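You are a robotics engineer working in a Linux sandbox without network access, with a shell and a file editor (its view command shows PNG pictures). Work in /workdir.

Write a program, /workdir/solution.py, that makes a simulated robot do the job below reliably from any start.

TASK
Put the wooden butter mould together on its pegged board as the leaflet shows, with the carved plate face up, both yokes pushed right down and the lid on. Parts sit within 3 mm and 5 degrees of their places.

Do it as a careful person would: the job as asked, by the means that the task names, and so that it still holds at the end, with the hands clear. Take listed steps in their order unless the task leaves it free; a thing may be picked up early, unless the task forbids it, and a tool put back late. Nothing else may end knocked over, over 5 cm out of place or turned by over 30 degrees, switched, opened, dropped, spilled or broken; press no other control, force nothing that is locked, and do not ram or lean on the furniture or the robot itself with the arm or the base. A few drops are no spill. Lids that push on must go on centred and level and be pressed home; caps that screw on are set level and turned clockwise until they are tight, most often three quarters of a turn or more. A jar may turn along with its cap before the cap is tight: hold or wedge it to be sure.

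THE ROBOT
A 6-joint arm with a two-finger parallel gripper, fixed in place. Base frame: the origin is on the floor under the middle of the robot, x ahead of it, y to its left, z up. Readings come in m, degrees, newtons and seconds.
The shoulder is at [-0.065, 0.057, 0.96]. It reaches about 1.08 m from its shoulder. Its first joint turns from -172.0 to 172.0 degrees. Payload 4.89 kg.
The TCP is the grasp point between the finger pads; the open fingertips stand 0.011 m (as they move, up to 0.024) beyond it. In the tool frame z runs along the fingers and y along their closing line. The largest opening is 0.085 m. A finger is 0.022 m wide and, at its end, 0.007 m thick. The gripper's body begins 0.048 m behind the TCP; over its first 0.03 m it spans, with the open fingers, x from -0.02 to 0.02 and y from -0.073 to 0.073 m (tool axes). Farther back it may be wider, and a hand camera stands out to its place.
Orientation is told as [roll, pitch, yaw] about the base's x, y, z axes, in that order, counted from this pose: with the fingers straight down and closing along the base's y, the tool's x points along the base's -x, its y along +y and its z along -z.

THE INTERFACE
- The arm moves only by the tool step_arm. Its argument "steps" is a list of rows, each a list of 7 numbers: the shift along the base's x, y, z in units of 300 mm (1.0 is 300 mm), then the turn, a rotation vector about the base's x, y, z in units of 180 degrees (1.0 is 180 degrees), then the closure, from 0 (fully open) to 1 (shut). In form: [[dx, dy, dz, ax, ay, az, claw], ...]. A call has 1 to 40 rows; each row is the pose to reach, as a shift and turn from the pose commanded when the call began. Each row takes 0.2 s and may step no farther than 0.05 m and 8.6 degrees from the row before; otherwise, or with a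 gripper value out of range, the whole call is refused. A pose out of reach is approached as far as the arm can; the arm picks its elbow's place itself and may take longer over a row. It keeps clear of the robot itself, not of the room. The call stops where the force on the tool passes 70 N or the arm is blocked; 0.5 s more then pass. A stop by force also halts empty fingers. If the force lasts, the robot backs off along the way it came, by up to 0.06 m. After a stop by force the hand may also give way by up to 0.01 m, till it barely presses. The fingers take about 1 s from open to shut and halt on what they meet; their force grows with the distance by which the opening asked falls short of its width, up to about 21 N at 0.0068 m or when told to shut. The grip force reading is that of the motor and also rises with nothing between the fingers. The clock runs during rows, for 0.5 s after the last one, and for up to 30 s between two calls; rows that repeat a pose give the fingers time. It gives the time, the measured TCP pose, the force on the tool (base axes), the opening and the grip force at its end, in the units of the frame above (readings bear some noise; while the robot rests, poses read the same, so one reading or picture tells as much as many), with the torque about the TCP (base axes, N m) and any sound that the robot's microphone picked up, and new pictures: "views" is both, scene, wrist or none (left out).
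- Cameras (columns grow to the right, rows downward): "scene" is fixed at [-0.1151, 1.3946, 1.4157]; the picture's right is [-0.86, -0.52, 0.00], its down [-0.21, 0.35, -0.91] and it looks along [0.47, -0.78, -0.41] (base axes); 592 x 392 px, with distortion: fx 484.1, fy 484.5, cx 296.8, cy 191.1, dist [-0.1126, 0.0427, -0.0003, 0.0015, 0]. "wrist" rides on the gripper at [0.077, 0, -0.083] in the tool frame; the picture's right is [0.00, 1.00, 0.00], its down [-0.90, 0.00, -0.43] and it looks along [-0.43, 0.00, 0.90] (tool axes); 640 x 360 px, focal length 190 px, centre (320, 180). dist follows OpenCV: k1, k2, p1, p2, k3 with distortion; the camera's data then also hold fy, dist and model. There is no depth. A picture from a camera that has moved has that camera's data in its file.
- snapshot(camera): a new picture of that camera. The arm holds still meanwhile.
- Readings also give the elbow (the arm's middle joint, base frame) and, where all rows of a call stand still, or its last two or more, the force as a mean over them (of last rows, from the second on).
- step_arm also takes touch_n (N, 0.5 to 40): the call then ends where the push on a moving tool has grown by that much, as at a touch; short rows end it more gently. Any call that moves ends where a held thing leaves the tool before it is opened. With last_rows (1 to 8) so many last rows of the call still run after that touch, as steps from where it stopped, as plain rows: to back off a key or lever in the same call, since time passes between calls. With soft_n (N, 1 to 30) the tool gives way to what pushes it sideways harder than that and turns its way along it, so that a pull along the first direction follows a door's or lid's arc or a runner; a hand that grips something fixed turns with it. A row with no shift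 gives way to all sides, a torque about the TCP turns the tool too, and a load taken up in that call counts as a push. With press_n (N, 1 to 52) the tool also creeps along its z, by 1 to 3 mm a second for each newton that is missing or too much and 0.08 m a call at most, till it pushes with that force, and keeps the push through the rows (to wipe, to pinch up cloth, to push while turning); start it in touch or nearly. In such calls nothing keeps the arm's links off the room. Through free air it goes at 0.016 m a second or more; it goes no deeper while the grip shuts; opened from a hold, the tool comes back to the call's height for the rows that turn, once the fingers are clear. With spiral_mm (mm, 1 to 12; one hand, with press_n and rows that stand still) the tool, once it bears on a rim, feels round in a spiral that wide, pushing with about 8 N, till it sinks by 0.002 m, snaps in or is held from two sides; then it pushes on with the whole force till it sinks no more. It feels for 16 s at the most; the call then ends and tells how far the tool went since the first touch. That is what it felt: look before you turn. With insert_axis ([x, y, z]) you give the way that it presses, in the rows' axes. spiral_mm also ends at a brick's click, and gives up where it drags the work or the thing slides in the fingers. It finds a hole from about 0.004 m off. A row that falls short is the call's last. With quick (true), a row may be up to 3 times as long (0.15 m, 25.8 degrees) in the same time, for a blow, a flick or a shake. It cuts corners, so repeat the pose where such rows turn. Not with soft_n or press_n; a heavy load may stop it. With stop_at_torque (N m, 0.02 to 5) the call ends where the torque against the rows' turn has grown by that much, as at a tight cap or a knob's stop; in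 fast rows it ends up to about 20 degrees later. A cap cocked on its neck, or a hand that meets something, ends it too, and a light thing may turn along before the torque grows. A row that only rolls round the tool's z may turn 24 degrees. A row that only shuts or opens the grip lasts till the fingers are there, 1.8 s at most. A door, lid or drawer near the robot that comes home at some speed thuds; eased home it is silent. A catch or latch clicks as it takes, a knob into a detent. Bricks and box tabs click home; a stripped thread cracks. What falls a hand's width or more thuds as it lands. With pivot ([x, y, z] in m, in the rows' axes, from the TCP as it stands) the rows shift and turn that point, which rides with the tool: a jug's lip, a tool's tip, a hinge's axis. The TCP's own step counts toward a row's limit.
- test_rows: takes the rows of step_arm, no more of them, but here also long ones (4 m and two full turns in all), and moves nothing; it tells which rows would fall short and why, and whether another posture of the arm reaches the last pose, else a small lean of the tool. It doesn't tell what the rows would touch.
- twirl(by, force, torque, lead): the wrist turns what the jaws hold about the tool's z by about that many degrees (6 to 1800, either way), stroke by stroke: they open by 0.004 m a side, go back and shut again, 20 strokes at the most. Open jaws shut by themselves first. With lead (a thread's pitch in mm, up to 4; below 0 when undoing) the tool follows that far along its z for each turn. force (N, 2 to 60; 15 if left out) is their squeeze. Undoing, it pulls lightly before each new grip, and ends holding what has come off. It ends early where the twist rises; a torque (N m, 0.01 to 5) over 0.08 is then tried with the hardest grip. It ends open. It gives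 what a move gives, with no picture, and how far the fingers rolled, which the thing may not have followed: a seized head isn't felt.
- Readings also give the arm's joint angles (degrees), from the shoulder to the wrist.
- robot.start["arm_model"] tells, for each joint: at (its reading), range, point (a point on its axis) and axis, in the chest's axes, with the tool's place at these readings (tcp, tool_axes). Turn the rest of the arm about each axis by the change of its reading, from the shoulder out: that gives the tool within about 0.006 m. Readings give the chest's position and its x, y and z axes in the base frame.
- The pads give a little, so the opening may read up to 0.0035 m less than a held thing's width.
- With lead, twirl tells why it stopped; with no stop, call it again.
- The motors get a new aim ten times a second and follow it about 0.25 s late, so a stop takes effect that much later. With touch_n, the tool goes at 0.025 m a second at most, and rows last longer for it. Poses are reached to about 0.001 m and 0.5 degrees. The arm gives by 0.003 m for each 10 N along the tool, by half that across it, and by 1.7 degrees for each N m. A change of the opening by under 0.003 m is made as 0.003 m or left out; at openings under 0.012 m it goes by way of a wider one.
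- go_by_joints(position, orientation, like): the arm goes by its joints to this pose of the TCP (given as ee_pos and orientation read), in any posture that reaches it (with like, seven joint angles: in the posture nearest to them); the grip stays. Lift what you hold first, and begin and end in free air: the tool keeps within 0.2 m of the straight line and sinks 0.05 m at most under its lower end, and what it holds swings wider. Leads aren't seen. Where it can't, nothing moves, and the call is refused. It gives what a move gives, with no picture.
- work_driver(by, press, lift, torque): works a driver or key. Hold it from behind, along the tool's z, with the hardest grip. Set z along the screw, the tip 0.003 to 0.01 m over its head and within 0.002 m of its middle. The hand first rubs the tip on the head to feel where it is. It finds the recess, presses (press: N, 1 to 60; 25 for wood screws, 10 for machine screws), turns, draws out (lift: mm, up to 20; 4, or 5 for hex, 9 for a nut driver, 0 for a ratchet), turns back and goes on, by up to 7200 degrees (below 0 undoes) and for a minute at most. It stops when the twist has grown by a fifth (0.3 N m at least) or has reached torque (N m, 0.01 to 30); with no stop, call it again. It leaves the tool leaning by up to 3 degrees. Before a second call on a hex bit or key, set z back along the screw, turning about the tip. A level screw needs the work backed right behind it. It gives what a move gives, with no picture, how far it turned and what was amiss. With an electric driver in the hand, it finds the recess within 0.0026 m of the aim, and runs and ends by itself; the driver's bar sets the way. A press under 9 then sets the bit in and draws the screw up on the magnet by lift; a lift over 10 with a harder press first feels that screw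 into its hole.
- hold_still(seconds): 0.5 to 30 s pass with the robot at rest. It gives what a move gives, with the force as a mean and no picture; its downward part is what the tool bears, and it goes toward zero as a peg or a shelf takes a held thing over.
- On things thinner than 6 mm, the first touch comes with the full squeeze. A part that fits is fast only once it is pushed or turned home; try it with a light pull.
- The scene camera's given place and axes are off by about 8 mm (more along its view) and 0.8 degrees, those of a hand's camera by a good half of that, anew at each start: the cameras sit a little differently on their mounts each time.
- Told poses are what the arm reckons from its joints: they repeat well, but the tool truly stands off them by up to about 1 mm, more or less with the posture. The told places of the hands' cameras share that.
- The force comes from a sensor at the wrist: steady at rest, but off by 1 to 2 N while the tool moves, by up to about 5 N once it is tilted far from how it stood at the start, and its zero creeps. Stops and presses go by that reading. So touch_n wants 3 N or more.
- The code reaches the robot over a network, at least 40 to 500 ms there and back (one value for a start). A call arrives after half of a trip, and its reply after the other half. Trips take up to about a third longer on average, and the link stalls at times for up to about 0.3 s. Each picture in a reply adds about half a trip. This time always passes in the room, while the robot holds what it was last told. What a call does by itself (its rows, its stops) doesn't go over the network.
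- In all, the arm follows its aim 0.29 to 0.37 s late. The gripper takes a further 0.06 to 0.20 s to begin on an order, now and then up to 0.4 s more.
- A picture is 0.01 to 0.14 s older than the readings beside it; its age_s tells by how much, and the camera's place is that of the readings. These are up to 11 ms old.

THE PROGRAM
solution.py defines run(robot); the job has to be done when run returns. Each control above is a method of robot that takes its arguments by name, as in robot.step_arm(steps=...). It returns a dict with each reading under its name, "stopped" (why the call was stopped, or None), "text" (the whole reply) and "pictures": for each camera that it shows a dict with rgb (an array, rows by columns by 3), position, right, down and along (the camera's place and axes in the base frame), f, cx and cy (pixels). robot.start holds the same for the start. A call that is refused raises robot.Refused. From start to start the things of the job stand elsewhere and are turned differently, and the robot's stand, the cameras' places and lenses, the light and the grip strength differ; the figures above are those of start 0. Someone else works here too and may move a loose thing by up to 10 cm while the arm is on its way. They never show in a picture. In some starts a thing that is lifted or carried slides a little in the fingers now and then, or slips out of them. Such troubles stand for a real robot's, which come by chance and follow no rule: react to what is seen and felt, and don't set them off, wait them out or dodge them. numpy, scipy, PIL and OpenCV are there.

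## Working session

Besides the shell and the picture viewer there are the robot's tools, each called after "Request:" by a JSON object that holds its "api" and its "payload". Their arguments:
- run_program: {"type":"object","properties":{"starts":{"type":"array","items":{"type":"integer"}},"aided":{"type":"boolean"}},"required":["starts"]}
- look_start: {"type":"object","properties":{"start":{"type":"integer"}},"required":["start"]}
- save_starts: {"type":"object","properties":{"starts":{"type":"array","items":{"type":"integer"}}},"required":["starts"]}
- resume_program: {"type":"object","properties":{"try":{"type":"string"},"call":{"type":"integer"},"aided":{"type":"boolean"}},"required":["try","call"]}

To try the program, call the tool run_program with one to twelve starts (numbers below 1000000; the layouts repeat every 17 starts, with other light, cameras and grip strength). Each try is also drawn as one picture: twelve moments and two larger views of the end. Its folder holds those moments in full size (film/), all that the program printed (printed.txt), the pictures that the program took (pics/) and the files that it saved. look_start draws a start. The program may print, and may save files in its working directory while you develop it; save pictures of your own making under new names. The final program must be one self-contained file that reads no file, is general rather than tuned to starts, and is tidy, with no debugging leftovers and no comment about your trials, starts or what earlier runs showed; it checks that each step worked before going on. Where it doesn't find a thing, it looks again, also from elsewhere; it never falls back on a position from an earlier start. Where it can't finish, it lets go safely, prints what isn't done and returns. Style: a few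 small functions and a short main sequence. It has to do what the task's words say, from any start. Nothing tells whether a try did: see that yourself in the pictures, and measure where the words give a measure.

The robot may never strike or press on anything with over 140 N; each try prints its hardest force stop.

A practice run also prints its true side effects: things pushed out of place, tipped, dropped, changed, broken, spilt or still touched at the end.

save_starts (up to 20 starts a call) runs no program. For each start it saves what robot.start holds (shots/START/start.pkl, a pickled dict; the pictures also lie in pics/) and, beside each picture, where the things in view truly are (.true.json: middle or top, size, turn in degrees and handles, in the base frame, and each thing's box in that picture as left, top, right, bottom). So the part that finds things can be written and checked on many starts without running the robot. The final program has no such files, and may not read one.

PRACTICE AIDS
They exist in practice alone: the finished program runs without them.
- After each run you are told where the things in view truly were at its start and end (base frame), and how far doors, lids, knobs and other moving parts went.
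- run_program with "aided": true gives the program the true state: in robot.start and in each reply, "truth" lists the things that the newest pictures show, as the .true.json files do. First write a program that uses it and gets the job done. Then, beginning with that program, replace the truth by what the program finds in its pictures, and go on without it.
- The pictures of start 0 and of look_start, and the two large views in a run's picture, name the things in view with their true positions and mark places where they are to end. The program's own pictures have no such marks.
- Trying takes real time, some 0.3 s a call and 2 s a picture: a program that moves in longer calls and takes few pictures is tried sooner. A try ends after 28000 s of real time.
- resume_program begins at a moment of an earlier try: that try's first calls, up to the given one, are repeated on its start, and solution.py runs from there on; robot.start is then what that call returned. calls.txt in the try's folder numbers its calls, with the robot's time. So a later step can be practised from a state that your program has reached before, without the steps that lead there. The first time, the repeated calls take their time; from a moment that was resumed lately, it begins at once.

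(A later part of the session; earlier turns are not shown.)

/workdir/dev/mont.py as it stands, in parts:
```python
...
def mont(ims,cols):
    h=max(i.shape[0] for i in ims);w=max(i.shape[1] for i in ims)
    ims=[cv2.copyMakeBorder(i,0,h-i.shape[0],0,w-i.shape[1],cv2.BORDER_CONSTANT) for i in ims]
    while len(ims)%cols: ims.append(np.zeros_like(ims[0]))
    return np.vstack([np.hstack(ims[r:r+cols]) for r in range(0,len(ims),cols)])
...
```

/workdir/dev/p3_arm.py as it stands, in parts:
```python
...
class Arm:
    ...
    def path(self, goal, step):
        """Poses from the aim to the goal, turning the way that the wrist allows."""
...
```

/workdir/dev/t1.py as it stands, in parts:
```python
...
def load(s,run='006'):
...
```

View /workdir/m0.png

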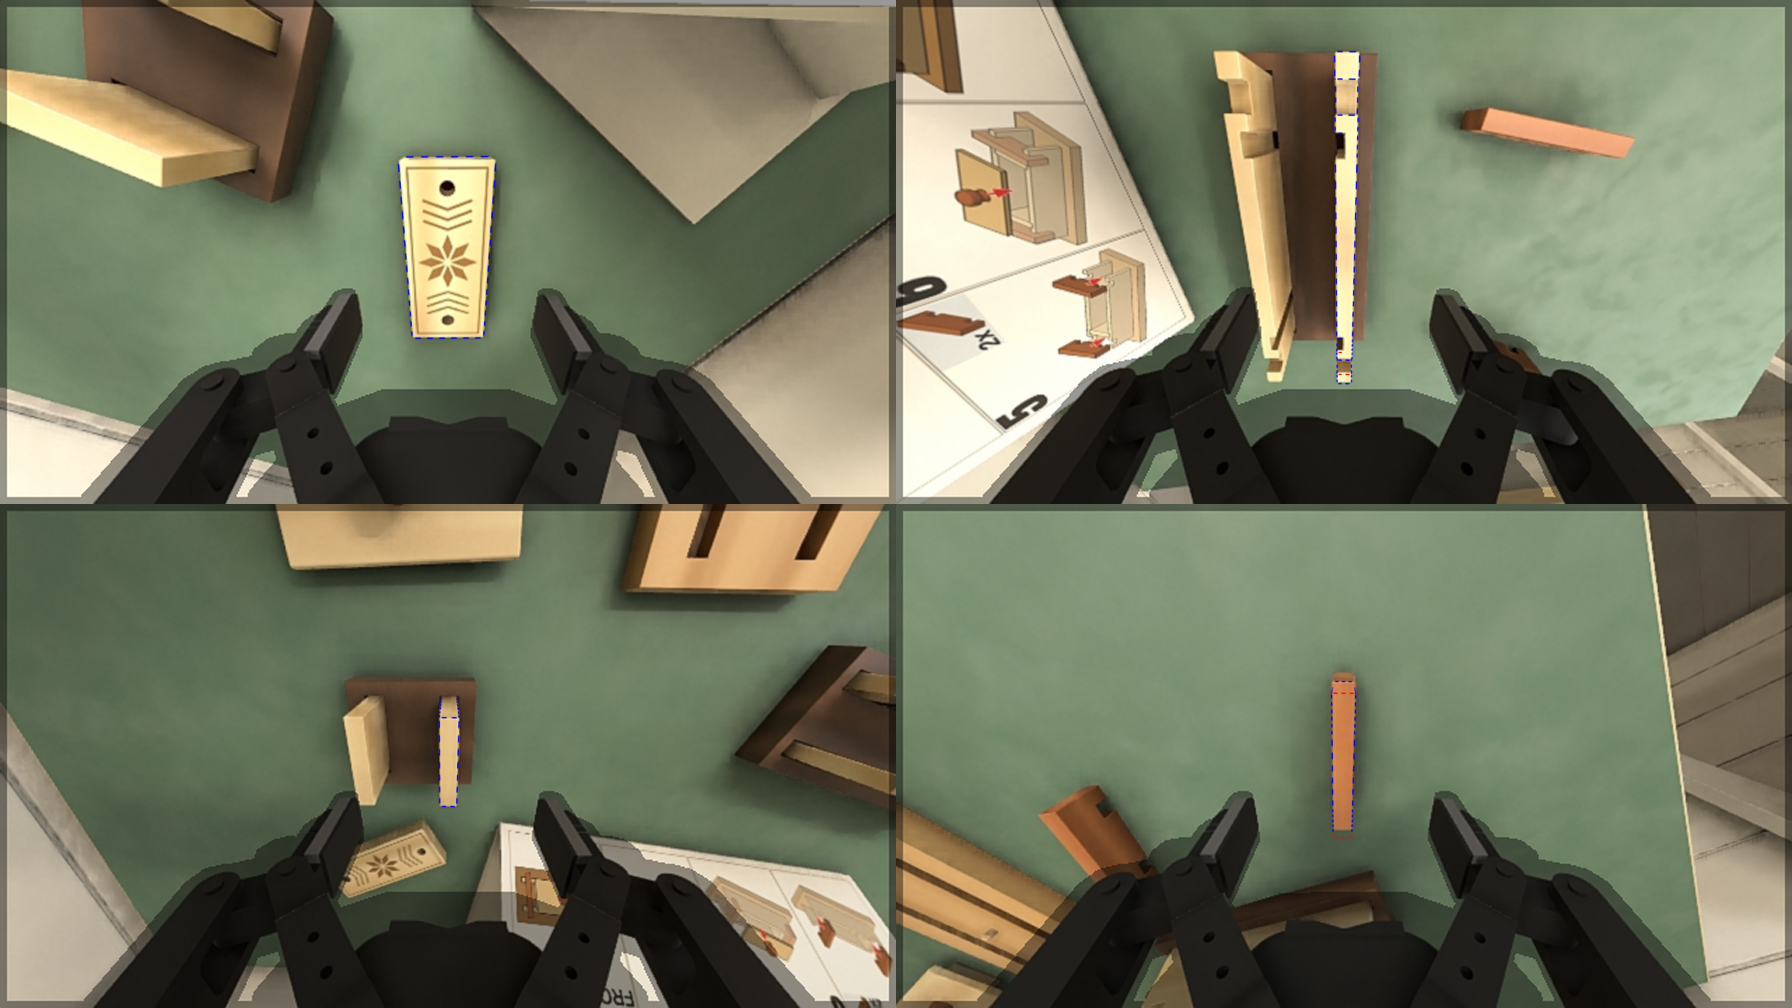

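```bash
cd /workdir; ls; ls dev runs; cat dev/p1_core.py dev/p2_vision.py
```

```text
dev
m0.png
m1.png
pics
runs
shots
solution.py
start0
z.png
dev:
base.py
cal5.pkl
collect.py
m1.py
m2.py
meas.py
mont.py
mos.py
p1_core.py
p2_vision.py
p3_arm.py
t1.py

runs:
002_start1
003_start12
004_start5
005_start5
006_start0
006_start1
006_start2
006_start3
006_start4
006_start5
006_start6
006_start7
006_start8
"""Assemble the wooden butter mould on its pegged board.

Every part is a small solid model that is fitted to the edges in the wrist
camera's pictures: on the table, in the hand and on the mould.  Lengths are in
metres (millimetres in the models) and poses are 4 x 4 matrices.
"""
import itertools

import cv2
import numpy as np
from scipy.spatial.transform import Rotation

MM = 0.001
UP = np.array([0.0, 0.0, 1.0])
FINGERS_DOWN = np.diag([-1.0, 1.0, -1.0])
FULL_OPENING = 0.085
TABLE_GUESS = 0.74


class Trouble(Exception):
    """A step did not work."""


# ---------------------------------------------------------------- poses

def pose(position=(0, 0, 0), rotation=np.eye(3)):
    matrix = np.eye(4)
    matrix[:3, :3], matrix[:3, 3] = rotation, position
    return matrix


def turn(axis, degrees):
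    return Rotation.from_euler(axis, degrees, degrees=True).as_matrix()


def from_rotvec(vector):
    return Rotation.from_rotvec(vector).as_matrix()


def to_rotvec(rotation):
    return Rotation.from_matrix(rotation).as_rotvec()


def inverse(matrix):
    return pose(-matrix[:3, :3].T @ matrix[:3, 3], matrix[:3, :3].T)


def apply(matrix, points):
    return np.asarray(points) @ matrix[:3, :3].T + matrix[:3, 3]


def raised(matrix, height):
    return pose(UP * height) @ matrix


def nudge(six):
    """The small motion given by a shift and a rotation vector."""
    return pose(six[:3], from_rotvec(six[3:]))


def difference(a, b):
    """Shift and rotation vector, in base axes, that lead from pose a to pose b."""
    return np.r_[b[:3, 3] - a[:3, 3], to_rotvec(b[:3, :3] @ a[:3, :3].T)]


def spread(x, y, z, about_x, about_y, about_z):
    """How far a pose may be off, from millimetres and degrees."""
    return np.r_[np.array([x, y, z]) * MM, np.radians([about_x, about_y, about_z])]


def unit(vectors):
    return vectors / np.maximum(np.linalg.norm(vectors, axis=-1, keepdims=True), 1e-12)


def heading(vector):
    return np.degrees(np.arctan2(vector[1], vector[0]))


def lean_and_yaw(rotation):
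    """Split a tool orientation into a lean (rotation vector) and a yaw (degrees)."""
    axis = np.cross(-UP, rotation[:, 2])
    lean = unit(axis) * np.arctan2(np.linalg.norm(axis), -rotation[2, 2])
    return lean, heading((from_rotvec(-lean) @ rotation @ FINGERS_DOWN)[:, 0])


def tool_rotation(yaw, forward=0.0):
    """Fingers down at this yaw, then swung forward, away from the camera's side."""
    return turn("z", yaw) @ turn("y", -forward) @ FINGERS_DOWN


def fingertip(opening):
    """How far the fingertips stand beyond the TCP."""
    return np.sqrt(0.0571 ** 2 - (opening / 2 - 0.0049) ** 2) - 0.0323


# ---------------------------------------------------------------- models

def box(half_length, half_width, bottom, top, x=0.0, y=0.0):
    return np.array([[x - half_length, y - half_width, bottom], [x + half_length, y + half_width, top]]) * MM


def lattice(*coordinates):
    return np.stack(np.meshgrid(*coordinates, indexing="ij"), -1)


def skin_of(boxes, pitch):
    """Points all over the faces of these boxes."""
    points = []
    for low, high in boxes:
        grid = lattice(*[np.linspace(a, b, int((b - a) / pitch) + 2) for a, b in zip(low, high)])
        points.append(grid[((grid == low) | (grid == high)).any(-1)])
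    return np.vstack(points)


class Shape:
    """Boxes less cuts, with x the long way and z up.  Bumps are round bits without sharp edges."""

    def __init__(self, colour, solids, cuts=(), bumps=(), pitch=0.005):
        planes = [np.unique([b[:, axis] for b in [*solids, *cuts]]) for axis in range(3)]
        centres = lattice(*[(p[1:] + p[:-1]) / 2 for p in planes])
        filled = np.zeros(centres.shape[:3], bool)
        for index, (low, high) in enumerate([*solids, *cuts]):
            filled[((centres > low) & (centres < high)).all(-1)] = index < len(solids)
        cells = np.stack([lattice(*[p[:-1] for p in planes]), lattice(*[p[1:] for p in planes])], -2)
        self.colour = colour
        self.boxes = np.array([*cells[filled], *bumps])
        self.bounds = np.array([[p[0] for p in planes], [p[-1] for p in planes]])
        self.size = self.bounds[1] - self.bounds[0]
        self.centre = self.bounds.mean(0)
        self.skin = skin_of([*solids, *bumps], pitch)
        self.middles, self.spans, self.faces = map(np.array, zip(*self.edge_pieces(planes, filled)))

    @staticmethod
    def edge_pieces(planes, filled):
        """Short pieces of the outside edges: middle, span and the normals of their two faces."""
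        for a, b, c in ((0, 1, 2), (1, 2, 0), (2, 0, 1)):
            cell = np.pad(filled, 1).transpose(a, b, c)[1:-1]
            around = np.stack([cell[:, :-1, :-1], cell[:, :-1, 1:], cell[:, 1:, :-1], cell[:, 1:, 1:]], -1)
            for i, j, k in np.argwhere(around.sum(-1) == 1):
                start, length = planes[a][i], planes[a][i + 1] - planes[a][i]
                corner, axes = around[i, j, k].argmax(), np.eye(3)[[a, b, c]]
                faces = axes[1:] * [[1 - 2 * (corner // 2)], [1 - 2 * (corner % 2)]]
                count = round(length / np.clip(length / 4, 0.005, 0.009))
                for n in range(count):
                    middle = np.array([start + (n + 0.5) * length / count, planes[b][j], planes[c][k]]) @ axes
                    yield middle, axes[0] * length / count, faces


BOTH = (-1, 1)
BEVEL = 0.8 * MM
BOARD = Shape("pale", [box(130, 65, 0, 22)], [box(113.7, 6.7, 12, 22, y=34 * s) for s in BOTH],
              [box(4, 4, 22, 30, x=48 * s) for s in BOTH])
PLATE = Shape("pale", [box(64, 27, 0, 16)])
SIDE = Shape("pale", [box(113, 6, 0, 72)],
             [box(6.7, 2.6, 0, 72, x=71 * s, y=3.4) for s in BOTH] + [box(7.7, 6, 60, 72, x=94 * s) for s in BOTH])
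END = Shape("pale", [box(32.5, 6, 0, 62)])
YOKE = Shape("red", [box(54, 7, 0, 38)], [box(6.7, 7, 0, 12, x=34 * s) for s in BOTH])
LID = Shape("pale", [box(64, 27, 0, 12), box(74, 40, 12, 19)], bumps=[box(15, 15, 19, 50)])
LONG_HOLDER = Shape("wood", [box(125, 50, 0, 22)])
SHORT_HOLDER = Shape("wood", [box(50, 45, 0, 22)])
LEAFLET = Shape("white", [box(210, 96, 0, 2)], pitch=0.015,
                bumps=[box(210, 96 - 16 * n, 44 * n, 44 * n + 44, y=16 * n) for n in range(6)])


class Thing:
    def __init__(self, name, shape, stands_at=0.0):
        self.name, self.shape, self.stands_at = name, shape, stands_at
        self.pose = None

    @property
    def centre(self):
        return apply(self.pose, self.shape.centre)

    @property
    def skin(self):
        return apply(self.pose, self.shape.skin)

    def hides(self, points, eye):
        """Which of the points this thing hides from the eye."""
        back = inverse(self.pose)
        points = apply(back, points)
        rays = unit(apply(back, eye) - points) + 1e-9
        hidden = np.zeros(len(points), bool)
        near = np.linalg.norm(np.cross(self.shape.centre - points, rays), axis=1) < np.linalg.norm(self.shape.size)
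        depths = (self.shape.boxes - points[near, None, None]) / rays[near, None, None]
        enter, leave = depths.min(2).max(-1), depths.max(2).min(-1)
        hidden[near] = (leave > np.maximum(enter, 0) + 0.3 * MM).any(1)
        return hidden


def hand_slabs(opening):
    """The hand as rounded slabs, mirrored in y: x from, x to, (y, z) of both ends, radius."""
    h, t = opening / 2 / MM, fingertip(opening) / MM
    crank = np.radians(39 - 46 * opening / FULL_OPENING)
    knuckle = 30.6 + 31.7 * np.cos(crank), -83 + 31.7 * np.sin(crank)
    return MM * np.array([[-11, 11, h + 3.7, t - 3.7, h + 3.7, t - 36, 3.7],
                          [-8, 8, h + 8, t - 20, h + 8, t - 44, 6],
                          [-13.5, 13.5, h + 8, t - 44.6, h + 26, t - 50.6, 6],
                          [-19.5, 19.5, h + 7.8, t - 44.6, 12.7, -76.6, 6],
                          [-13.5, 13.5, h + 26, t - 50.6, *knuckle, 6.5],
                          [-20, 20, 0, -68, 15, -68, 20],
                          [-60, 40, 0, -120, 0, -280, 40],
                          [40, 100, 0, -100, 5, -100, 25]])


def slab_points(slab):
    x0, x1, y0, z0, y1, z1, radius = slab
    return np.array([[x, y + radius * np.cos(a), z + radius * np.sin(a)] for x in (x0, x1)
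                     for y, z in ((y0, z0), (y1, z1)) for a in np.arange(8) * np.pi / 4])


# ---------------------------------------------------------------- pictures

class View:
    """One wrist picture.  The mount is a shared, growing correction of the camera's told place."""

    def __init__(self, picture, tool, opening, mount):
        self.image = cv2.GaussianBlur(picture["rgb"].astype(np.float32), (0, 0), 0.6)
        axes = Rotation.from_matrix(np.array([picture["right"], picture["down"], picture["along"]]).T)
        self.told = pose(picture["position"], axes.as_matrix())
        self.focal, self.middle = picture["f"], np.array([picture["cx"], picture["cy"]]) - 0.5
        self.tool, self.opening, self.mount = tool, opening, mount
        self.clear = self.beside_the_hand()

    @property
    def camera(self):
        return self.told @ self.mount

    def project(self, points):
        local = apply(inverse(self.camera), points)
        return (local[..., :2] / np.maximum(local[..., 2:], 1e-3) * self.focal + self.middle).astype(np.float32)

    def beside_the_hand(self):
        """Mask of the pixels that neither the hand nor the picture's border spoils."""
        mask = np.zeros(self.image.shape[:2], np.float32)
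        mask[3:-3, 3:-3] = 1
        for slab, side in itertools.product(hand_slabs(self.opening)[:6], BOTH):
            outline = self.project(apply(self.tool, slab_points(slab) * [1, side, 1]))
            cv2.fillConvexPoly(mask, cv2.convexHull(outline.round().astype(np.int32)), 0)
        calibrated = not np.allclose(self.mount, np.eye(4))
        return cv2.erode(mask, np.ones((5, 5) if calibrated else (31, 31)), borderValue=1) * mask

    def sample(self, layer, points):
        pixels = self.project(points)
        return cv2.remap(layer, pixels.reshape(-1, *pixels.shape[-2:]), None, cv2.INTER_LINEAR)

    def coloured(self, colour):
        """Mask of one class of colours, balanced on the grey body of the hand."""
        red, green, blue = np.log(self.image + 4).transpose(2, 0, 1)
        hand = np.s_[-22:-4, 290:350]
        redness, warmth = red - green - (red - green)[hand].mean(), red - blue - (red - blue)[hand].mean()
        table = cv2.blur(redness, (3, 3)) < -0.1
        brightness = green - np.median(green[table]) if table.any() else green - green.mean()
        wood = (warmth > 0.2) & (redness > 0)
        return {"table": table, "wood": wood, "red": wood & (redness > 0.27),
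                "pale": wood & (redness < 0.33) & (brightness > -0.35),
                "white": ~table & (brightness > 0)}[colour].astype(np.float32)


# ---------------------------------------------------------------- fitting models to edges

class Edges:
    """The visible edge pieces of some things in one view, and the picture's edges across each."""

    STEP = 0.25

    def __init__(self, view, things, others):
        eye = view.camera[:3, 3]
        corners = np.vstack([apply(t.pose, t.shape.middles) for t in things])
        spans = np.vstack([t.shape.spans @ t.pose[:3, :3].T for t in things])
        faces = np.vstack([t.shape.faces @ t.pose[:3, :3].T for t in things])
        facing = np.einsum("nfk,nk->nf", faces, unit(eye - corners))
        crease = facing.min(1) > 0
        rounding = unit(np.einsum("nfk,nf->nk", faces, np.where(crease[:, None], 1, np.abs(facing[:, ::-1]))))
        points = corners + BEVEL * (rounding - faces.sum(1))
        ends = np.stack([points - 0.35 * spans, points + 0.35 * spans], 1)
        along = np.diff(view.project(ends), axis=1)[:, 0]
        seen = (facing.max(1) > 0) & (~crease | (facing.min(1) > 0.12)) & (np.linalg.norm(along, axis=1) > 1)
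        seen &= view.sample(view.clear, ends)[0 if ends.ndim == 2 else slice(None)].min(1) > 0.9
        for thing in [*things, *others]:
            seen[seen] = ~thing.hides(corners[seen], eye)
        self.view, self.points, self.along = view, points[seen], along[seen]
        self.pixels = view.project(self.points)
        self.across = unit(self.along[:, ::-1] * [-1, 1])
        self.weights = np.where(crease[seen], 0.4, 1.0)
        self.local = apply(inverse(view.camera), self.points)
        slant = (self.across * self.local[:, :2]).sum(1) / self.local[:, 2]
        self.gradient = np.c_[self.across, -slant] * view.focal / self.local[:, 2:]

    def by_motion(self, frame):
        """Pixels across each piece for small motions of the things in this frame."""
        gradient = self.gradient @ self.view.camera[:3, :3].T @ frame[:3, :3]
        return np.hstack([gradient, np.cross(apply(inverse(frame), self.points), gradient)])

    def by_mount(self):
        return -np.hstack([self.gradient, np.cross(self.local, self.gradient)])

    def peaks(self, reach):
        """Strength (0 to 1) of the picture's edges at offsets up to reach pixels across each piece."""
        offsets = np.arange(-reach - 0.5, reach + 0.6, self.STEP)
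        line = self.pixels[:, None] + offsets[:, None] * self.across[:, None]
        profile = np.mean([cv2.remap(self.view.image, (line + t * self.along[:, None]).astype(np.float32), None,
                                     cv2.INTER_CUBIC, borderMode=cv2.BORDER_REPLICATE)
                           for t in np.linspace(-0.5, 0.5, 5)], axis=0)
        slope = cv2.blur(np.linalg.norm(profile[:, 4:] - profile[:, :-4], axis=2), (3, 1))
        peak = (slope >= cv2.dilate(slope, np.ones((1, 7)))) & (slope > 0.4 * cv2.dilate(slope, np.ones((1, 25))))
        return peak * slope ** 2 / (slope ** 2 + 60)


def gather(edges, reach):
    """Offsets, and edge strengths and weights of the pieces, over several views."""
    strengths = np.vstack([e.peaks(reach) for e in edges])
    return np.linspace(-reach, reach, strengths.shape[1]), strengths, np.concatenate([e.weights for e in edges])


def visible_edges(views, things, others):
    return [e for e in (Edges(view, things, others) for view in views) if len(e.points)]


def roam(edges, slopes, sigma):
    """The motion, within about sigma, that lays most pieces on edges: an annealed random search."""
    blur = np.median(np.linalg.norm(slopes * sigma, axis=1))
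    reach = int(np.clip(2.5 * np.percentile(np.linalg.norm(slopes * sigma, axis=1), 80), 3, 45))
    offsets, strengths, weights = gather(edges, reach)
    rng = np.random.default_rng(0)
    chosen = rng.permutation(len(weights))[:250]
    strengths, weights, slopes = strengths[chosen] * weights[chosen, None], weights[chosen], slopes[chosen]
    elite, scale = np.zeros((1, len(sigma))), 1.0
    while True:
        width = max(0.8, 0.25 * blur * scale)
        merit = np.zeros_like(strengths)
        for size in (0.5, 1.0, 1.6):
            merit += cv2.dilate(strengths, np.ones((1, 1 + 2 * int(size * width / Edges.STEP))))
        merit[:, [0, -1]] = 0
        tries = np.vstack([elite, elite[rng.integers(len(elite), size=2500)]
                           + rng.normal(size=(2500, len(sigma))) * sigma * scale])
        index = np.clip((tries @ slopes.T + reach) / Edges.STEP + 0.5, 0, len(offsets) - 1).astype(int)
        score = merit[np.arange(len(weights)), index].sum(1) / weights.sum() / 3
        score -= 0.004 * ((tries / (sigma + 1e-9)) ** 2).sum(1)
        elite = tries[np.argsort(-score)[:40]]
        if blur * scale < 1:
            return elite[0]
        scale *= 0.55


def settle(edges, slopes, sigma, moved):
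    """Robust least squares on the nearest edges, with a prior that counts the motion so far."""
    offsets, strengths, weights = gather(edges, 4)
    scaled, change = slopes * sigma, np.zeros(len(sigma))
    for width in (1.5, 1.0, 0.7, 0.5):
        misses = offsets - (scaled @ change)[:, None]
        merit = strengths / (1 + (misses / width) ** 2) ** 2
        trust = merit.max(1) * weights / 0.7 ** 2
        change = np.linalg.solve(scaled.T * trust @ scaled + np.eye(len(sigma)),
                                 scaled.T @ (trust * offsets[merit.argmax(1)]) - moved / (sigma + 1e-9))
    return change * sigma


def support(views, things, others):
    """The share of the visible edge pieces that lie on edges of the pictures."""
    edges = visible_edges(views, things, others)
    if sum(len(e.points) for e in edges) < 6:
        return 0.0
    offsets, strengths, weights = gather(edges, 4)
    return float(np.average((strengths * np.exp(-(offsets / 1.4) ** 4)).max(1), weights=weights))


def fit(views, things, others, sigma, frame=None, mount_sigma=np.zeros(6)):
    """Move the things as one body (and the camera's mount, if free) onto the edges.  Gives the support."""
    frame = pose(things[0].centre) if frame is None else frame
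    sigma, moved = np.r_[sigma, mount_sigma], np.zeros(12)
    for stage in range(4):
        edges = visible_edges(views, things, others)
        if not edges:
            return 0.0
        slopes = np.vstack([np.hstack([e.by_motion(frame), e.by_mount()]) for e in edges])
        change = roam(edges, slopes, sigma / (1 + 3 * stage)) if stage < 2 else settle(edges, slopes, sigma, moved)
        moved += change
        motion = frame @ nudge(change[:6]) @ inverse(frame)
        for thing in things:
            thing.pose = motion @ thing.pose
        views[0].mount[:] = views[0].mount @ nudge(change[6:])
    return support(views, things, others)


# ---------------------------------------------------------------- searching

def outlines(views, colour, size, height, low, high, count=4, cell=0.003):
    """The likeliest places (x, y, yaw) of a level rectangle of this colour and size at this height."""
    grid = lattice(np.arange(low[0], high[0], cell), np.arange(low[1], high[1], cell), [height])[:, :, 0]
    ridges, filled, seen = 0j, 0.0, 1e-3
    for view in views:
        clear = cv2.erode(view.sample(view.clear, grid), np.ones((3, 3)))
        image = view.sample(view.image, grid)
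        slope = cv2.Sobel(image, -1, 0, 1, scale=1 / 8) + 1j * cv2.Sobel(image, -1, 1, 0, scale=1 / 8)
        ridges = ridges + clear * (slope ** 2).sum(2) / ((np.abs(slope) ** 2).sum(2) + 100)
        filled = filled + clear * view.sample(view.coloured(colour), grid)
        seen = seen + clear
    ridges, filled = (ridges / seen).astype(np.complex64), (filled / seen).astype(np.float32)
    radius = int(np.hypot(*size) / 2 / cell) + 3
    window = lattice(*[np.arange(-radius, radius + 1) * cell] * 2)
    best, best_yaw = np.full(filled.shape, -1.0), np.zeros(filled.shape)
    for yaw in np.arange(0, 180, min(8, np.degrees(3.5 * cell / max(size)))):
        beyond = np.abs(window @ turn("z", yaw)[:2, :2]) - np.array(size) / 2
        ends, flanks = [(np.exp(-(beyond[..., a] / cell / 1.2) ** 2) * (beyond[..., 1 - a] < 0)) for a in (0, 1)]
        inside = (beyond.max(-1) < -cell / 2).astype(float)
        border = 0.4 * ends / ends.sum() - 0.6 * flanks / flanks.sum()
        score = cv2.filter2D((ridges * np.exp(-2j * np.radians(yaw))).real.astype(np.float32), -1, border)
        score += 0.6 * cv2.filter2D(filled, -1, inside / inside.sum())
        best_yaw[score > best], best = yaw, np.maximum(score, best)
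    peaks = np.argwhere((best == cv2.dilate(best, np.ones((9, 9)))) & (best > 0.55))
    return [(*grid[i, j, :2], best_yaw[i, j]) for i, j in sorted(peaks, key=lambda p: -best[tuple(p)])[:count]]
```

```bash
cd /workdir; cat dev/p3_arm.py dev/collect.py dev/t1.py dev/mont.py
```

```text
# ---------------------------------------------------------------- the arm

class Arm:
    """Straight moves to absolute poses, and the arm's reach."""

    JOINTS = [0, 1, 3, 4, 5, 6]

    def __init__(self, robot):
        self.robot = robot
        model = robot.start["arm_model"]
        chest = pose(robot.start["chest position"], np.array(robot.start["chest axes"]).T)
        self.points = apply(chest, model["point"])[self.JOINTS]
        self.axes = np.array(model["axis"])[self.JOINTS] @ chest[:3, :3].T
        self.home_joints = np.array(model["at"])[self.JOINTS]
        self.limits = np.array(model["range"])[self.JOINTS] + np.array([[5], [5], [14], [5], [5], [4]]) * [1, -1]
        self.base = self.points[0] * [1, 1, 0]
        self.claw = 0.0
        self.read(robot.start)
        self.home = self.aim = self.tool

    def read(self, reply):
        self.reply = reply
        self.tool = pose(reply["ee_pos"], turn("xyz", reply["orientation"]) @ FINGERS_DOWN)
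        self.joints = np.array(reply["joint angles"])[self.JOINTS]
        self.opening = reply["grip_width"]

    def outward(self, position):
        return unit((position - self.base) * [1, 1, 0])

    def forward(self, joints):
        """The tool's pose and its Jacobian at these joint angles."""
        motion, axes, points = np.eye(4), [], []
        for point, axis, angle in zip(self.points, self.axes, np.radians(joints - self.home_joints)):
            axes.append(motion[:3, :3] @ axis)
            points.append(apply(motion, point))
            rotation = cv2.Rodrigues(unit(axis) * angle)[0]
            motion = motion @ pose(point - rotation @ point, rotation)
        tool = motion @ self.home
        return tool, np.hstack([np.cross(axes, tool[:3, 3] - np.array(points)), axes]).T

    def solve(self, goal):
        """Joint angles for a tool pose, or None where it is out of easy reach."""
        swing = heading(self.outward(goal[:3, 3])) - 12
        joints = np.array([swing, 25, 90, 115, 90, swing - lean_and_yaw(goal[:3, :3])[1]], float)
        for _ in range(25):
            tool, jacobian = self.forward(joints)
            error = difference(tool, goal)
            if np.abs(error).max() < 3e-4:
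                joints[5] = (joints[5] + 180) % 360 - 180
                inside = (joints > self.limits[:, 0]) & (joints < self.limits[:, 1])
                return joints if inside.all() else None
            change = np.degrees(np.linalg.solve(jacobian.T @ jacobian + 1e-4 * np.eye(6), jacobian.T @ error))
            joints += change * min(1, 25 / np.abs(change).max())
        return None

    def path(self, goal, step):
        """Poses from the aim to the goal, turning the way that the wrist allows."""
        (lean0, yaw0), (lean1, yaw1) = lean_and_yaw(self.aim[:3, :3]), lean_and_yaw(goal[:3, :3])
        swing = heading(self.outward(goal[:3, 3])) - heading(self.outward(self.aim[:3, 3]))
        twist = (yaw1 - yaw0 + 180) % 360 - 180
        if abs(self.joints[5] + swing - twist) > 120 and abs(twist) + abs(swing) > 5:
            joints = self.solve(goal)
            if joints is not None:
                twist += 360 * round((swing + self.joints[5] - joints[5] - twist) / 360)
        shift = goal[:3, 3] - self.aim[:3, 3]
        angle = np.hypot(twist, np.degrees(np.linalg.norm(lean1 - lean0)))
        count = int(max(1, np.ceil(np.linalg.norm(shift) / step), np.ceil(angle / 7)))
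        return [pose(self.aim[:3, 3] + t * shift,
                     from_rotvec(lean0 + t * (lean1 - lean0)) @ tool_rotation(yaw0 + t * twist))
                for t in np.linspace(0, 1, count + 1)[1:]]

    def move(self, goal, step=0.04, settle=1, **options):
        """Go straight to the goal.  Tells whether the arm got there unhindered."""
        poses = self.path(goal, step)
        while poses:
            batch, poses = poses[:22], poses[22:]
            rows = [[*(difference(self.aim, p) / np.repeat([0.3, np.pi], 3)).tolist(), self.claw] for p in batch]
            self.read(self.robot.step_arm(steps=rows + rows[-1:] * (0 if poses else settle), **options))
            line = unit(batch[-1][:3, 3] - self.aim[:3, 3])
            if "out of reach" in self.reply["text"] or (self.reply["stopped"] and "touch_n" not in options):
                self.aim = self.tool
                return False
            if self.reply["stopped"]:
                self.aim = pose(line * (line @ (self.tool[:3, 3] - batch[-1][:3, 3]))) @ batch[-1]
                return False
            self.aim = batch[-1]
        return True

    def feel(self, goal, force=5.0):
        """Go slowly towards the goal.  Tells whether the tool touched something."""
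        return not self.move(goal, step=0.005, settle=0, touch_n=force)

    def grip(self, opening):
        self.claw = float(np.clip(1 - opening / FULL_OPENING, 0, 1))
        self.move(self.aim, settle=2)
import pickle
def scene_centre(pic,dbg=None):
    rgb=cv2.GaussianBlur(pic['rgb'],(0,0),1).astype(np.float32)+4
    K=np.array([[pic['f'],0,pic['cx']],[0,pic.get('fy',pic['f']),pic['cy']],[0,0,1]])
    x,y=np.meshgrid(np.arange(-0.4,1.4,0.01),np.arange(-1.3,1.3,0.01))
    P=np.stack([x,y,0*x+0.76],-1)
    q=(P-pic['position'])@np.array([pic['right'],pic['down'],pic['along']]).T
    uv=cv2.projectPoints(q.reshape(-1,3),np.zeros(3),np.zeros(3),K,np.array(pic.get('dist',np.zeros(5))))[0].reshape(x.shape+(2,)).astype(np.float32)
    uv[np.hypot(q[...,0],q[...,1])>q[...,2]]=-9
    im=cv2.remap(rgb,uv,None,cv2.INTER_LINEAR,borderValue=(1,1,1))
    rg,gb=np.log(im[...,0]/im[...,1]),np.log(im[...,1]/im[...,2])
    n,lab,st,_=cv2.connectedComponentsWithStats((rg<-0.15).astype(np.uint8))
    top=lab==1+st[1:,4].argmax()
    rect=cv2.minAreaRect(P[top][:,:2].astype(np.float32))
    if dbg is not None: dbg.append(rect)
    return np.array([*rect[0],0.76])
CAM=np.array([0.077,0,-0.083])
def aimed(target,R,dist):
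    return pose(np.array(target)-R@(CAM+dist*np.array([-0.31,0,0.95])),R)
def run(robot):
    a=Arm(robot); log=[]
    def snap(tag):
        r=robot.snapshot(camera='wrist'); p=dict(r['pictures']['wrist']); p['rgb']=cv2.imencode('.png',p['rgb'])[1]
        log.append(dict(tag=tag,pic=p,tool=a.tool,opening=a.opening,aim=a.aim))
    def go(g):
        if a.solve(g) is None: print('unreachable',g[:3,3]); return False
        if not a.move(g,settle=2): print('SHORT',a.reply['text'],a.solve(g))
        return True
    T=robot.start['truth']
    c=scene_centre(robot.start['pictures']['scene']); u=a.outward(c); v=np.cross(UP,u)
    print('centre',c,np.mean([t['centre'] for t in T],0))
    go(pose([*a.aim[:2,3],1.06],a.aim[:3,:3]))
    for du,dv,f in [(-.14,.27,0),(-.14,0,0),(-.14,-.27,0),(.08,-.27,12),(.08,0,12),(.08,.27,12)]:
        p=c+du*u+dv*v; p[2]=1.06
        for k in range(10):
            g=pose(p-k*0.02*a.outward(p),tool_rotation(heading(u),f))
            if a.solve(g) is not None: break
        go(g); snap('survey')
    b=[t for t in T if t['name']=='mould board'][0]; bc=np.array(b['centre']); az=heading(a.outward(bc))-12
    for dy,f,d in [(0,0,.26),(-90,0,.19),(-90,25,.19),(0,25,.2),(90,25,.19),(90,0,.19)]:
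        if go(aimed(bc,tool_rotation(az+dy,f),d)): snap('cal')
    for t in T:
        if 'holder' in t['name'] or 'board' in t['name'] or 'leaflet' in t['name']: continue
        p=np.array([*t['centre'][:2],t['foot_top_z'][1]+0.06]); az=heading(a.outward(p))-12
        yaw=t['yaw']+(90 if t['size'][0]<t['size'][1] else 0); yaw=az+(yaw-az+90)%180-90
        go(pose([*a.aim[:2,3],0.89],a.aim[:3,:3]))
        if go(pose([*p[:2],0.89],tool_rotation(yaw))) and go(pose(p,tool_rotation(yaw))): snap(t['name'])
    pickle.dump(dict(log=log,truth=T,start=robot.start),open('log.pkl','wb'))
import sys,time,pickle;sys.path.insert(0,'dev')
exec(open('dev/p1_core.py').read()+open('dev/p2_vision.py').read())
from mont import mont
SH={'mould board':BOARD,'carved plate':PLATE,'long mould side':SIDE,'short mould end':END,'locking yoke':YOKE,'mould lid':LID}
def load(s,run='006'):
    D=pickle.load(open(f'runs/{run}_start{s}/log.pkl','rb'))
    for l in D['log']: l['pic']['rgb']=cv2.imdecode(l['pic']['rgb'],1)
    things=[]
    for t in D['truth']:
        if t['name'] in SH:
            x=Thing(t['name'],SH[t['name']],t['foot_top_z'][0]-.74); x.pose=pose([*t['centre'][:2],t['foot_top_z'][0]],turn('z',t['yaw']+(90 if t['size'][0]<t['size'][1] else 0))); x.true=x.pose.copy(); things.append(x)
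    for nm,sh in (('long mould side',LONG_HOLDER),('short mould end',SHORT_HOLDER)):
        a,b=[t for t in things if t.name==nm]; h=Thing('holder',sh); h.pose=pose((a.pose[:3,3]+b.pose[:3,3])/2-[0,0,.01],a.pose[:3,:3]@turn('z',90*(sh is SHORT_HOLDER))); h.true=h.pose.copy(); things.append(h)
    return D['log'],things
def draw(v,things,others,sc=2):
    im=v.image[...,::-1]*(0.6+0.4*v.clear[...,None]); im=cv2.resize(im.clip(0,255).astype(np.uint8),None,fx=sc,fy=sc,interpolation=cv2.INTER_CUBIC)
    e=Edges(v,things,others)
    if len(e.points):
        o,st,w=gather([e],4); q=(st*np.exp(-(o/1.4)**4)).max(1)
        for p,a,k in zip(e.pixels,e.along,q):
            cv2.line(im,tuple((((p-a/3+.5)*sc-.5)*16).astype(int)),tuple((((p+a/3+.5)*sc-.5)*16).astype(int)),(255,0,0) if k>.5 else (0,0,255),1,cv2.LINE_AA,4)
    return im
def fmt(d): return str(np.r_[d[:3]*1e3,np.degrees(d[3:])].round(2).tolist())
def calibrated(log,things):
    mount=np.eye(4); mk=lambda tag:[View(l['pic'],l['tool'],l['opening'],mount) for l in log if l['tag']==tag]
    b=things[0]; V=mk('cal')
    s1=fit(V,[b],things[1:],spread(5,5,3,0,0,1),mount_sigma=spread(4,4,6,.5,.5,.5))
    V=mk('cal'); s2=fit(V,[b],things[1:],spread(1,1,1,0,0,.3),mount_sigma=spread(1,1,1,.2,.2,.2))
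    return mount,mk,(s1,s2)
if __name__=='__main__':
  ims=[]
  for s in range(9):
    log,things=load(s); t0=time.time(); mount,mk,sup=calibrated(log,things)
    print(s,np.round(sup,2),'mount',fmt(difference(np.eye(4),mount)),'board',fmt(difference(things[0].true,things[0].pose)),round(time.time()-t0,1))
    out=''
    for l in log:
        if l['tag'] in SH:
            v=View(l['pic'],l['tool'],l['opening'],mount); t=min([t for t in things if t.name==l['tag']],key=lambda t:np.linalg.norm(t.centre[:2]-l['tool'][:2,3]))
            t.pose=nudge(np.zeros(6))@t.pose@nudge(spread(4,-4,0,0,0,3))
            o=[x for x in things if x is not t]; q=fit([v],[t],o,spread(5,5,0.3,0,0,4)); d=difference(t.true,t.pose)
            out+=f" {t.name[-4:]} {q:.2f} {d[0]*1e3:.1f},{d[1]*1e3:.1f},{np.degrees(d[5]):.1f} |"
            if s==2 and len(ims)<4: ims.append(draw(v,[t],o,1.4))
    print('   ',out)
  cv2.imwrite('m0.png',mont(ims,2))
import cv2,numpy as np,pickle,sys
def mont(ims,cols):
    h=max(i.shape[0] for i in ims);w=max(i.shape[1] for i in ims)
    ims=[cv2.copyMakeBorder(i,0,h-i.shape[0],0,w-i.shape[1],cv2.BORDER_CONSTANT) for i in ims]
    while len(ims)%cols: ims.append(np.zeros_like(ims[0]))
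    return np.vstack([np.hstack(ims[r:r+cols]) for r in range(0,len(ims),cols)])
if __name__=='__main__':
    L=pickle.load(open(sys.argv[1]+'/log.pkl','rb'))
    idx=[int(x) for x in sys.argv[2].split(',')]; sc=float(sys.argv[3]); cols=int(sys.argv[4])
    x0,y0,x1,y1=[int(x) for x in sys.argv[5].split(',')] if len(sys.argv)>5 else (0,0,640,360)
    ims=[]
    for i in idx:
        im=cv2.resize(np.ascontiguousarray(L[i]['pic']['rgb'][y0:y1,x0:x1,::-1]),None,fx=sc,fy=sc,interpolation=cv2.INTER_CUBIC)
        cv2.putText(im,str(i),(5,20),0,0.7,(0,255,255),2); ims.append(im)
    cv2.imwrite('m0.png',mont(ims,cols))
```

View /workdir/start0/pics/000_scene.png

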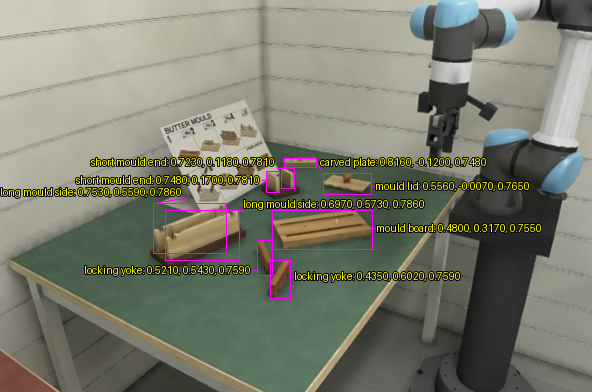

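```bash
cd /workdir; python3 - <<'E'
import pickle,sys,cv2,numpy as np
sys.path.insert(0,'dev')
from mont import mont
ims=[]
for s in range(17):
    d=pickle.load(open(f'shots/{s}/start.pkl','rb'))
    ims.append(cv2.resize(d['pictures']['wrist']['rgb'][...,::-1],None,fx=.5,fy=.5,interpolation=cv2.INTER_AREA))
    print(s,d['ee_pos'],d['orientation'],d['chest position'])
cv2.imwrite('m0.png',mont(ims,4))
E
ls shots/0 shots/0/pics; cat shots/0/pics/*scene*.true.json | head -c 2500
```

```text
0 [0.1243, 0.4618, 1.0879] [0.0, 0.0, 0.0] [0.0001, -0.0001, 0.9602]
1 [0.5637, 0.3136, 1.0518] [0.0, 0.0, 0.0] [-0.0002, -0.0002, 0.96]
2 [0.3269, 0.525, 1.0431] [0.0, 0.0, 0.0] [-0.0, -0.0001, 0.96]
3 [0.5594, -0.0288, 1.0338] [-0.1, 0.1, 0.0] [0.0, -0.0, 0.9601]
4 [0.4188, 0.3614, 1.0805] [0.0, -0.1, -0.1] [-0.0001, -0.0, 0.9601]
5 [0.5969, 0.1314, 1.0122] [0.0, 0.1, -0.1] [0.0, -0.0, 0.96]
6 [0.1103, 0.5101, 1.0765] [0.1, 0.0, 0.0] [0.0001, -0.0, 0.96]
7 [0.5307, -0.1358, 1.023] [-0.1, 0.0, 0.2] [0.0001, -0.0001, 0.9598]
8 [0.2911, -0.3331, 1.0125] [0.0, 0.0, 0.0] [0.0001, 0.0001, 0.9599]
9 [0.5164, 0.2966, 1.0494] [0.0, 0.0, 0.0] [-0.0, -0.0001, 0.9599]
10 [0.5345, 0.1546, 1.0237] [0.0, 0.1, 0.0] [-0.0, -0.0001, 0.96]
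11 [0.2259, 0.5259, 1.0367] [0.1, 0.0, 0.0] [0.0, -0.0, 0.9599]
12 [0.5619, 0.3005, 0.9952] [0.0, 0.0, 0.0] [0.0002, -0.0, 0.96]
13 [0.4334, 0.2129, 1.0491] [0.0, 0.0, 0.0] [0.0, 0.0001, 0.96]
14 [0.2722, 0.3642, 1.0233] [0.0, 0.1, 0.1] [0.0001, -0.0001, 0.96]
15 [0.4119, 0.368, 1.0406] [0.0, 0.0, 0.0] [0.0, -0.0001, 0.9599]
16 [0.5603, 0.0123, 1.055] [0.0, 0.0, -0.1] [0.0002, -0.0001, 0.96]
shots/0:
pics
start.pkl

shots/0/pics:
000_scene.json
000_scene.png
000_scene.true.json
000_wrist.json
000_wrist.png
000_wrist.true.json
{"time_s": 0.0, "things": [{"name": "mould board", "centre": [0.48, 0.317, 0.755], "size": [0.26, 0.13, 0.03], "yaw": 48.0, "tilt": 0, "foot_top_z": [0.74, 0.77], "box": [272, 210, 372, 249]}, {"name": "carved plate", "centre": [0.816, -0.12, 0.748], "size": [0.128, 0.054, 0.016], "yaw": -146.0, "tilt": 0, "foot_top_z": [0.74, 0.756], "box": [284, 158, 316, 167]}, {"name": "long mould side", "centre": [0.697, 0.573, 0.786], "size": [0.226, 0.012, 0.072], "yaw": -104.0, "tilt": 0, "foot_top_z": [0.75, 0.822], "box": [165, 210, 239, 260]}, {"name": "short mould end", "centre": [0.748, 0.17, 0.781], "size": [0.012, 0.065, 0.062], "yaw": -116.0, "tilt": 0, "foot_top_z": [0.75, 0.812], "box": [266, 171, 279, 192]}, {"name": "locking yoke", "centre": [0.435, 0.602, 0.759], "size": [0.014, 0.108, 0.038], "yaw": -166.0, "tilt": 0, "foot_top_z": [0.74, 0.778], "box": [270, 260, 290, 298]}, {"name": "long mould side", "centre": [0.753, 0.559, 0.786], "size": [0.226, 0.012, 0.072], "yaw": 76.0, "tilt": 0, "foot_top_z": [0.75, 0.822], "box": [153, 203, 226, 253]}, {"name": "short mould end", "centre": [0.723, 0.118, 0.781], "size": [0.012, 0.065, 0.062], "yaw": -116.0, "tilt": 0, "foot_top_z": [0.75, 0.812], "box": [281, 168, 294, 188]}, {"name": "locking yoke",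 "centre": [0.521, 0.543, 0.759], "size": [0.014, 0.108, 0.038], "yaw": -132.0, "tilt": 0, "foot_top_z": [0.74, 0.778], "box": [257, 240, 272, 275]}, {"name": "mould lid", "centre": [0.556, -0.007, 0.765], "size": [0.148, 0.08, 0.05], "yaw": 3.0, "tilt": 0, "foot_top_z": [0.74, 0.79], "box": [323, 173, 371, 194]}]}
```

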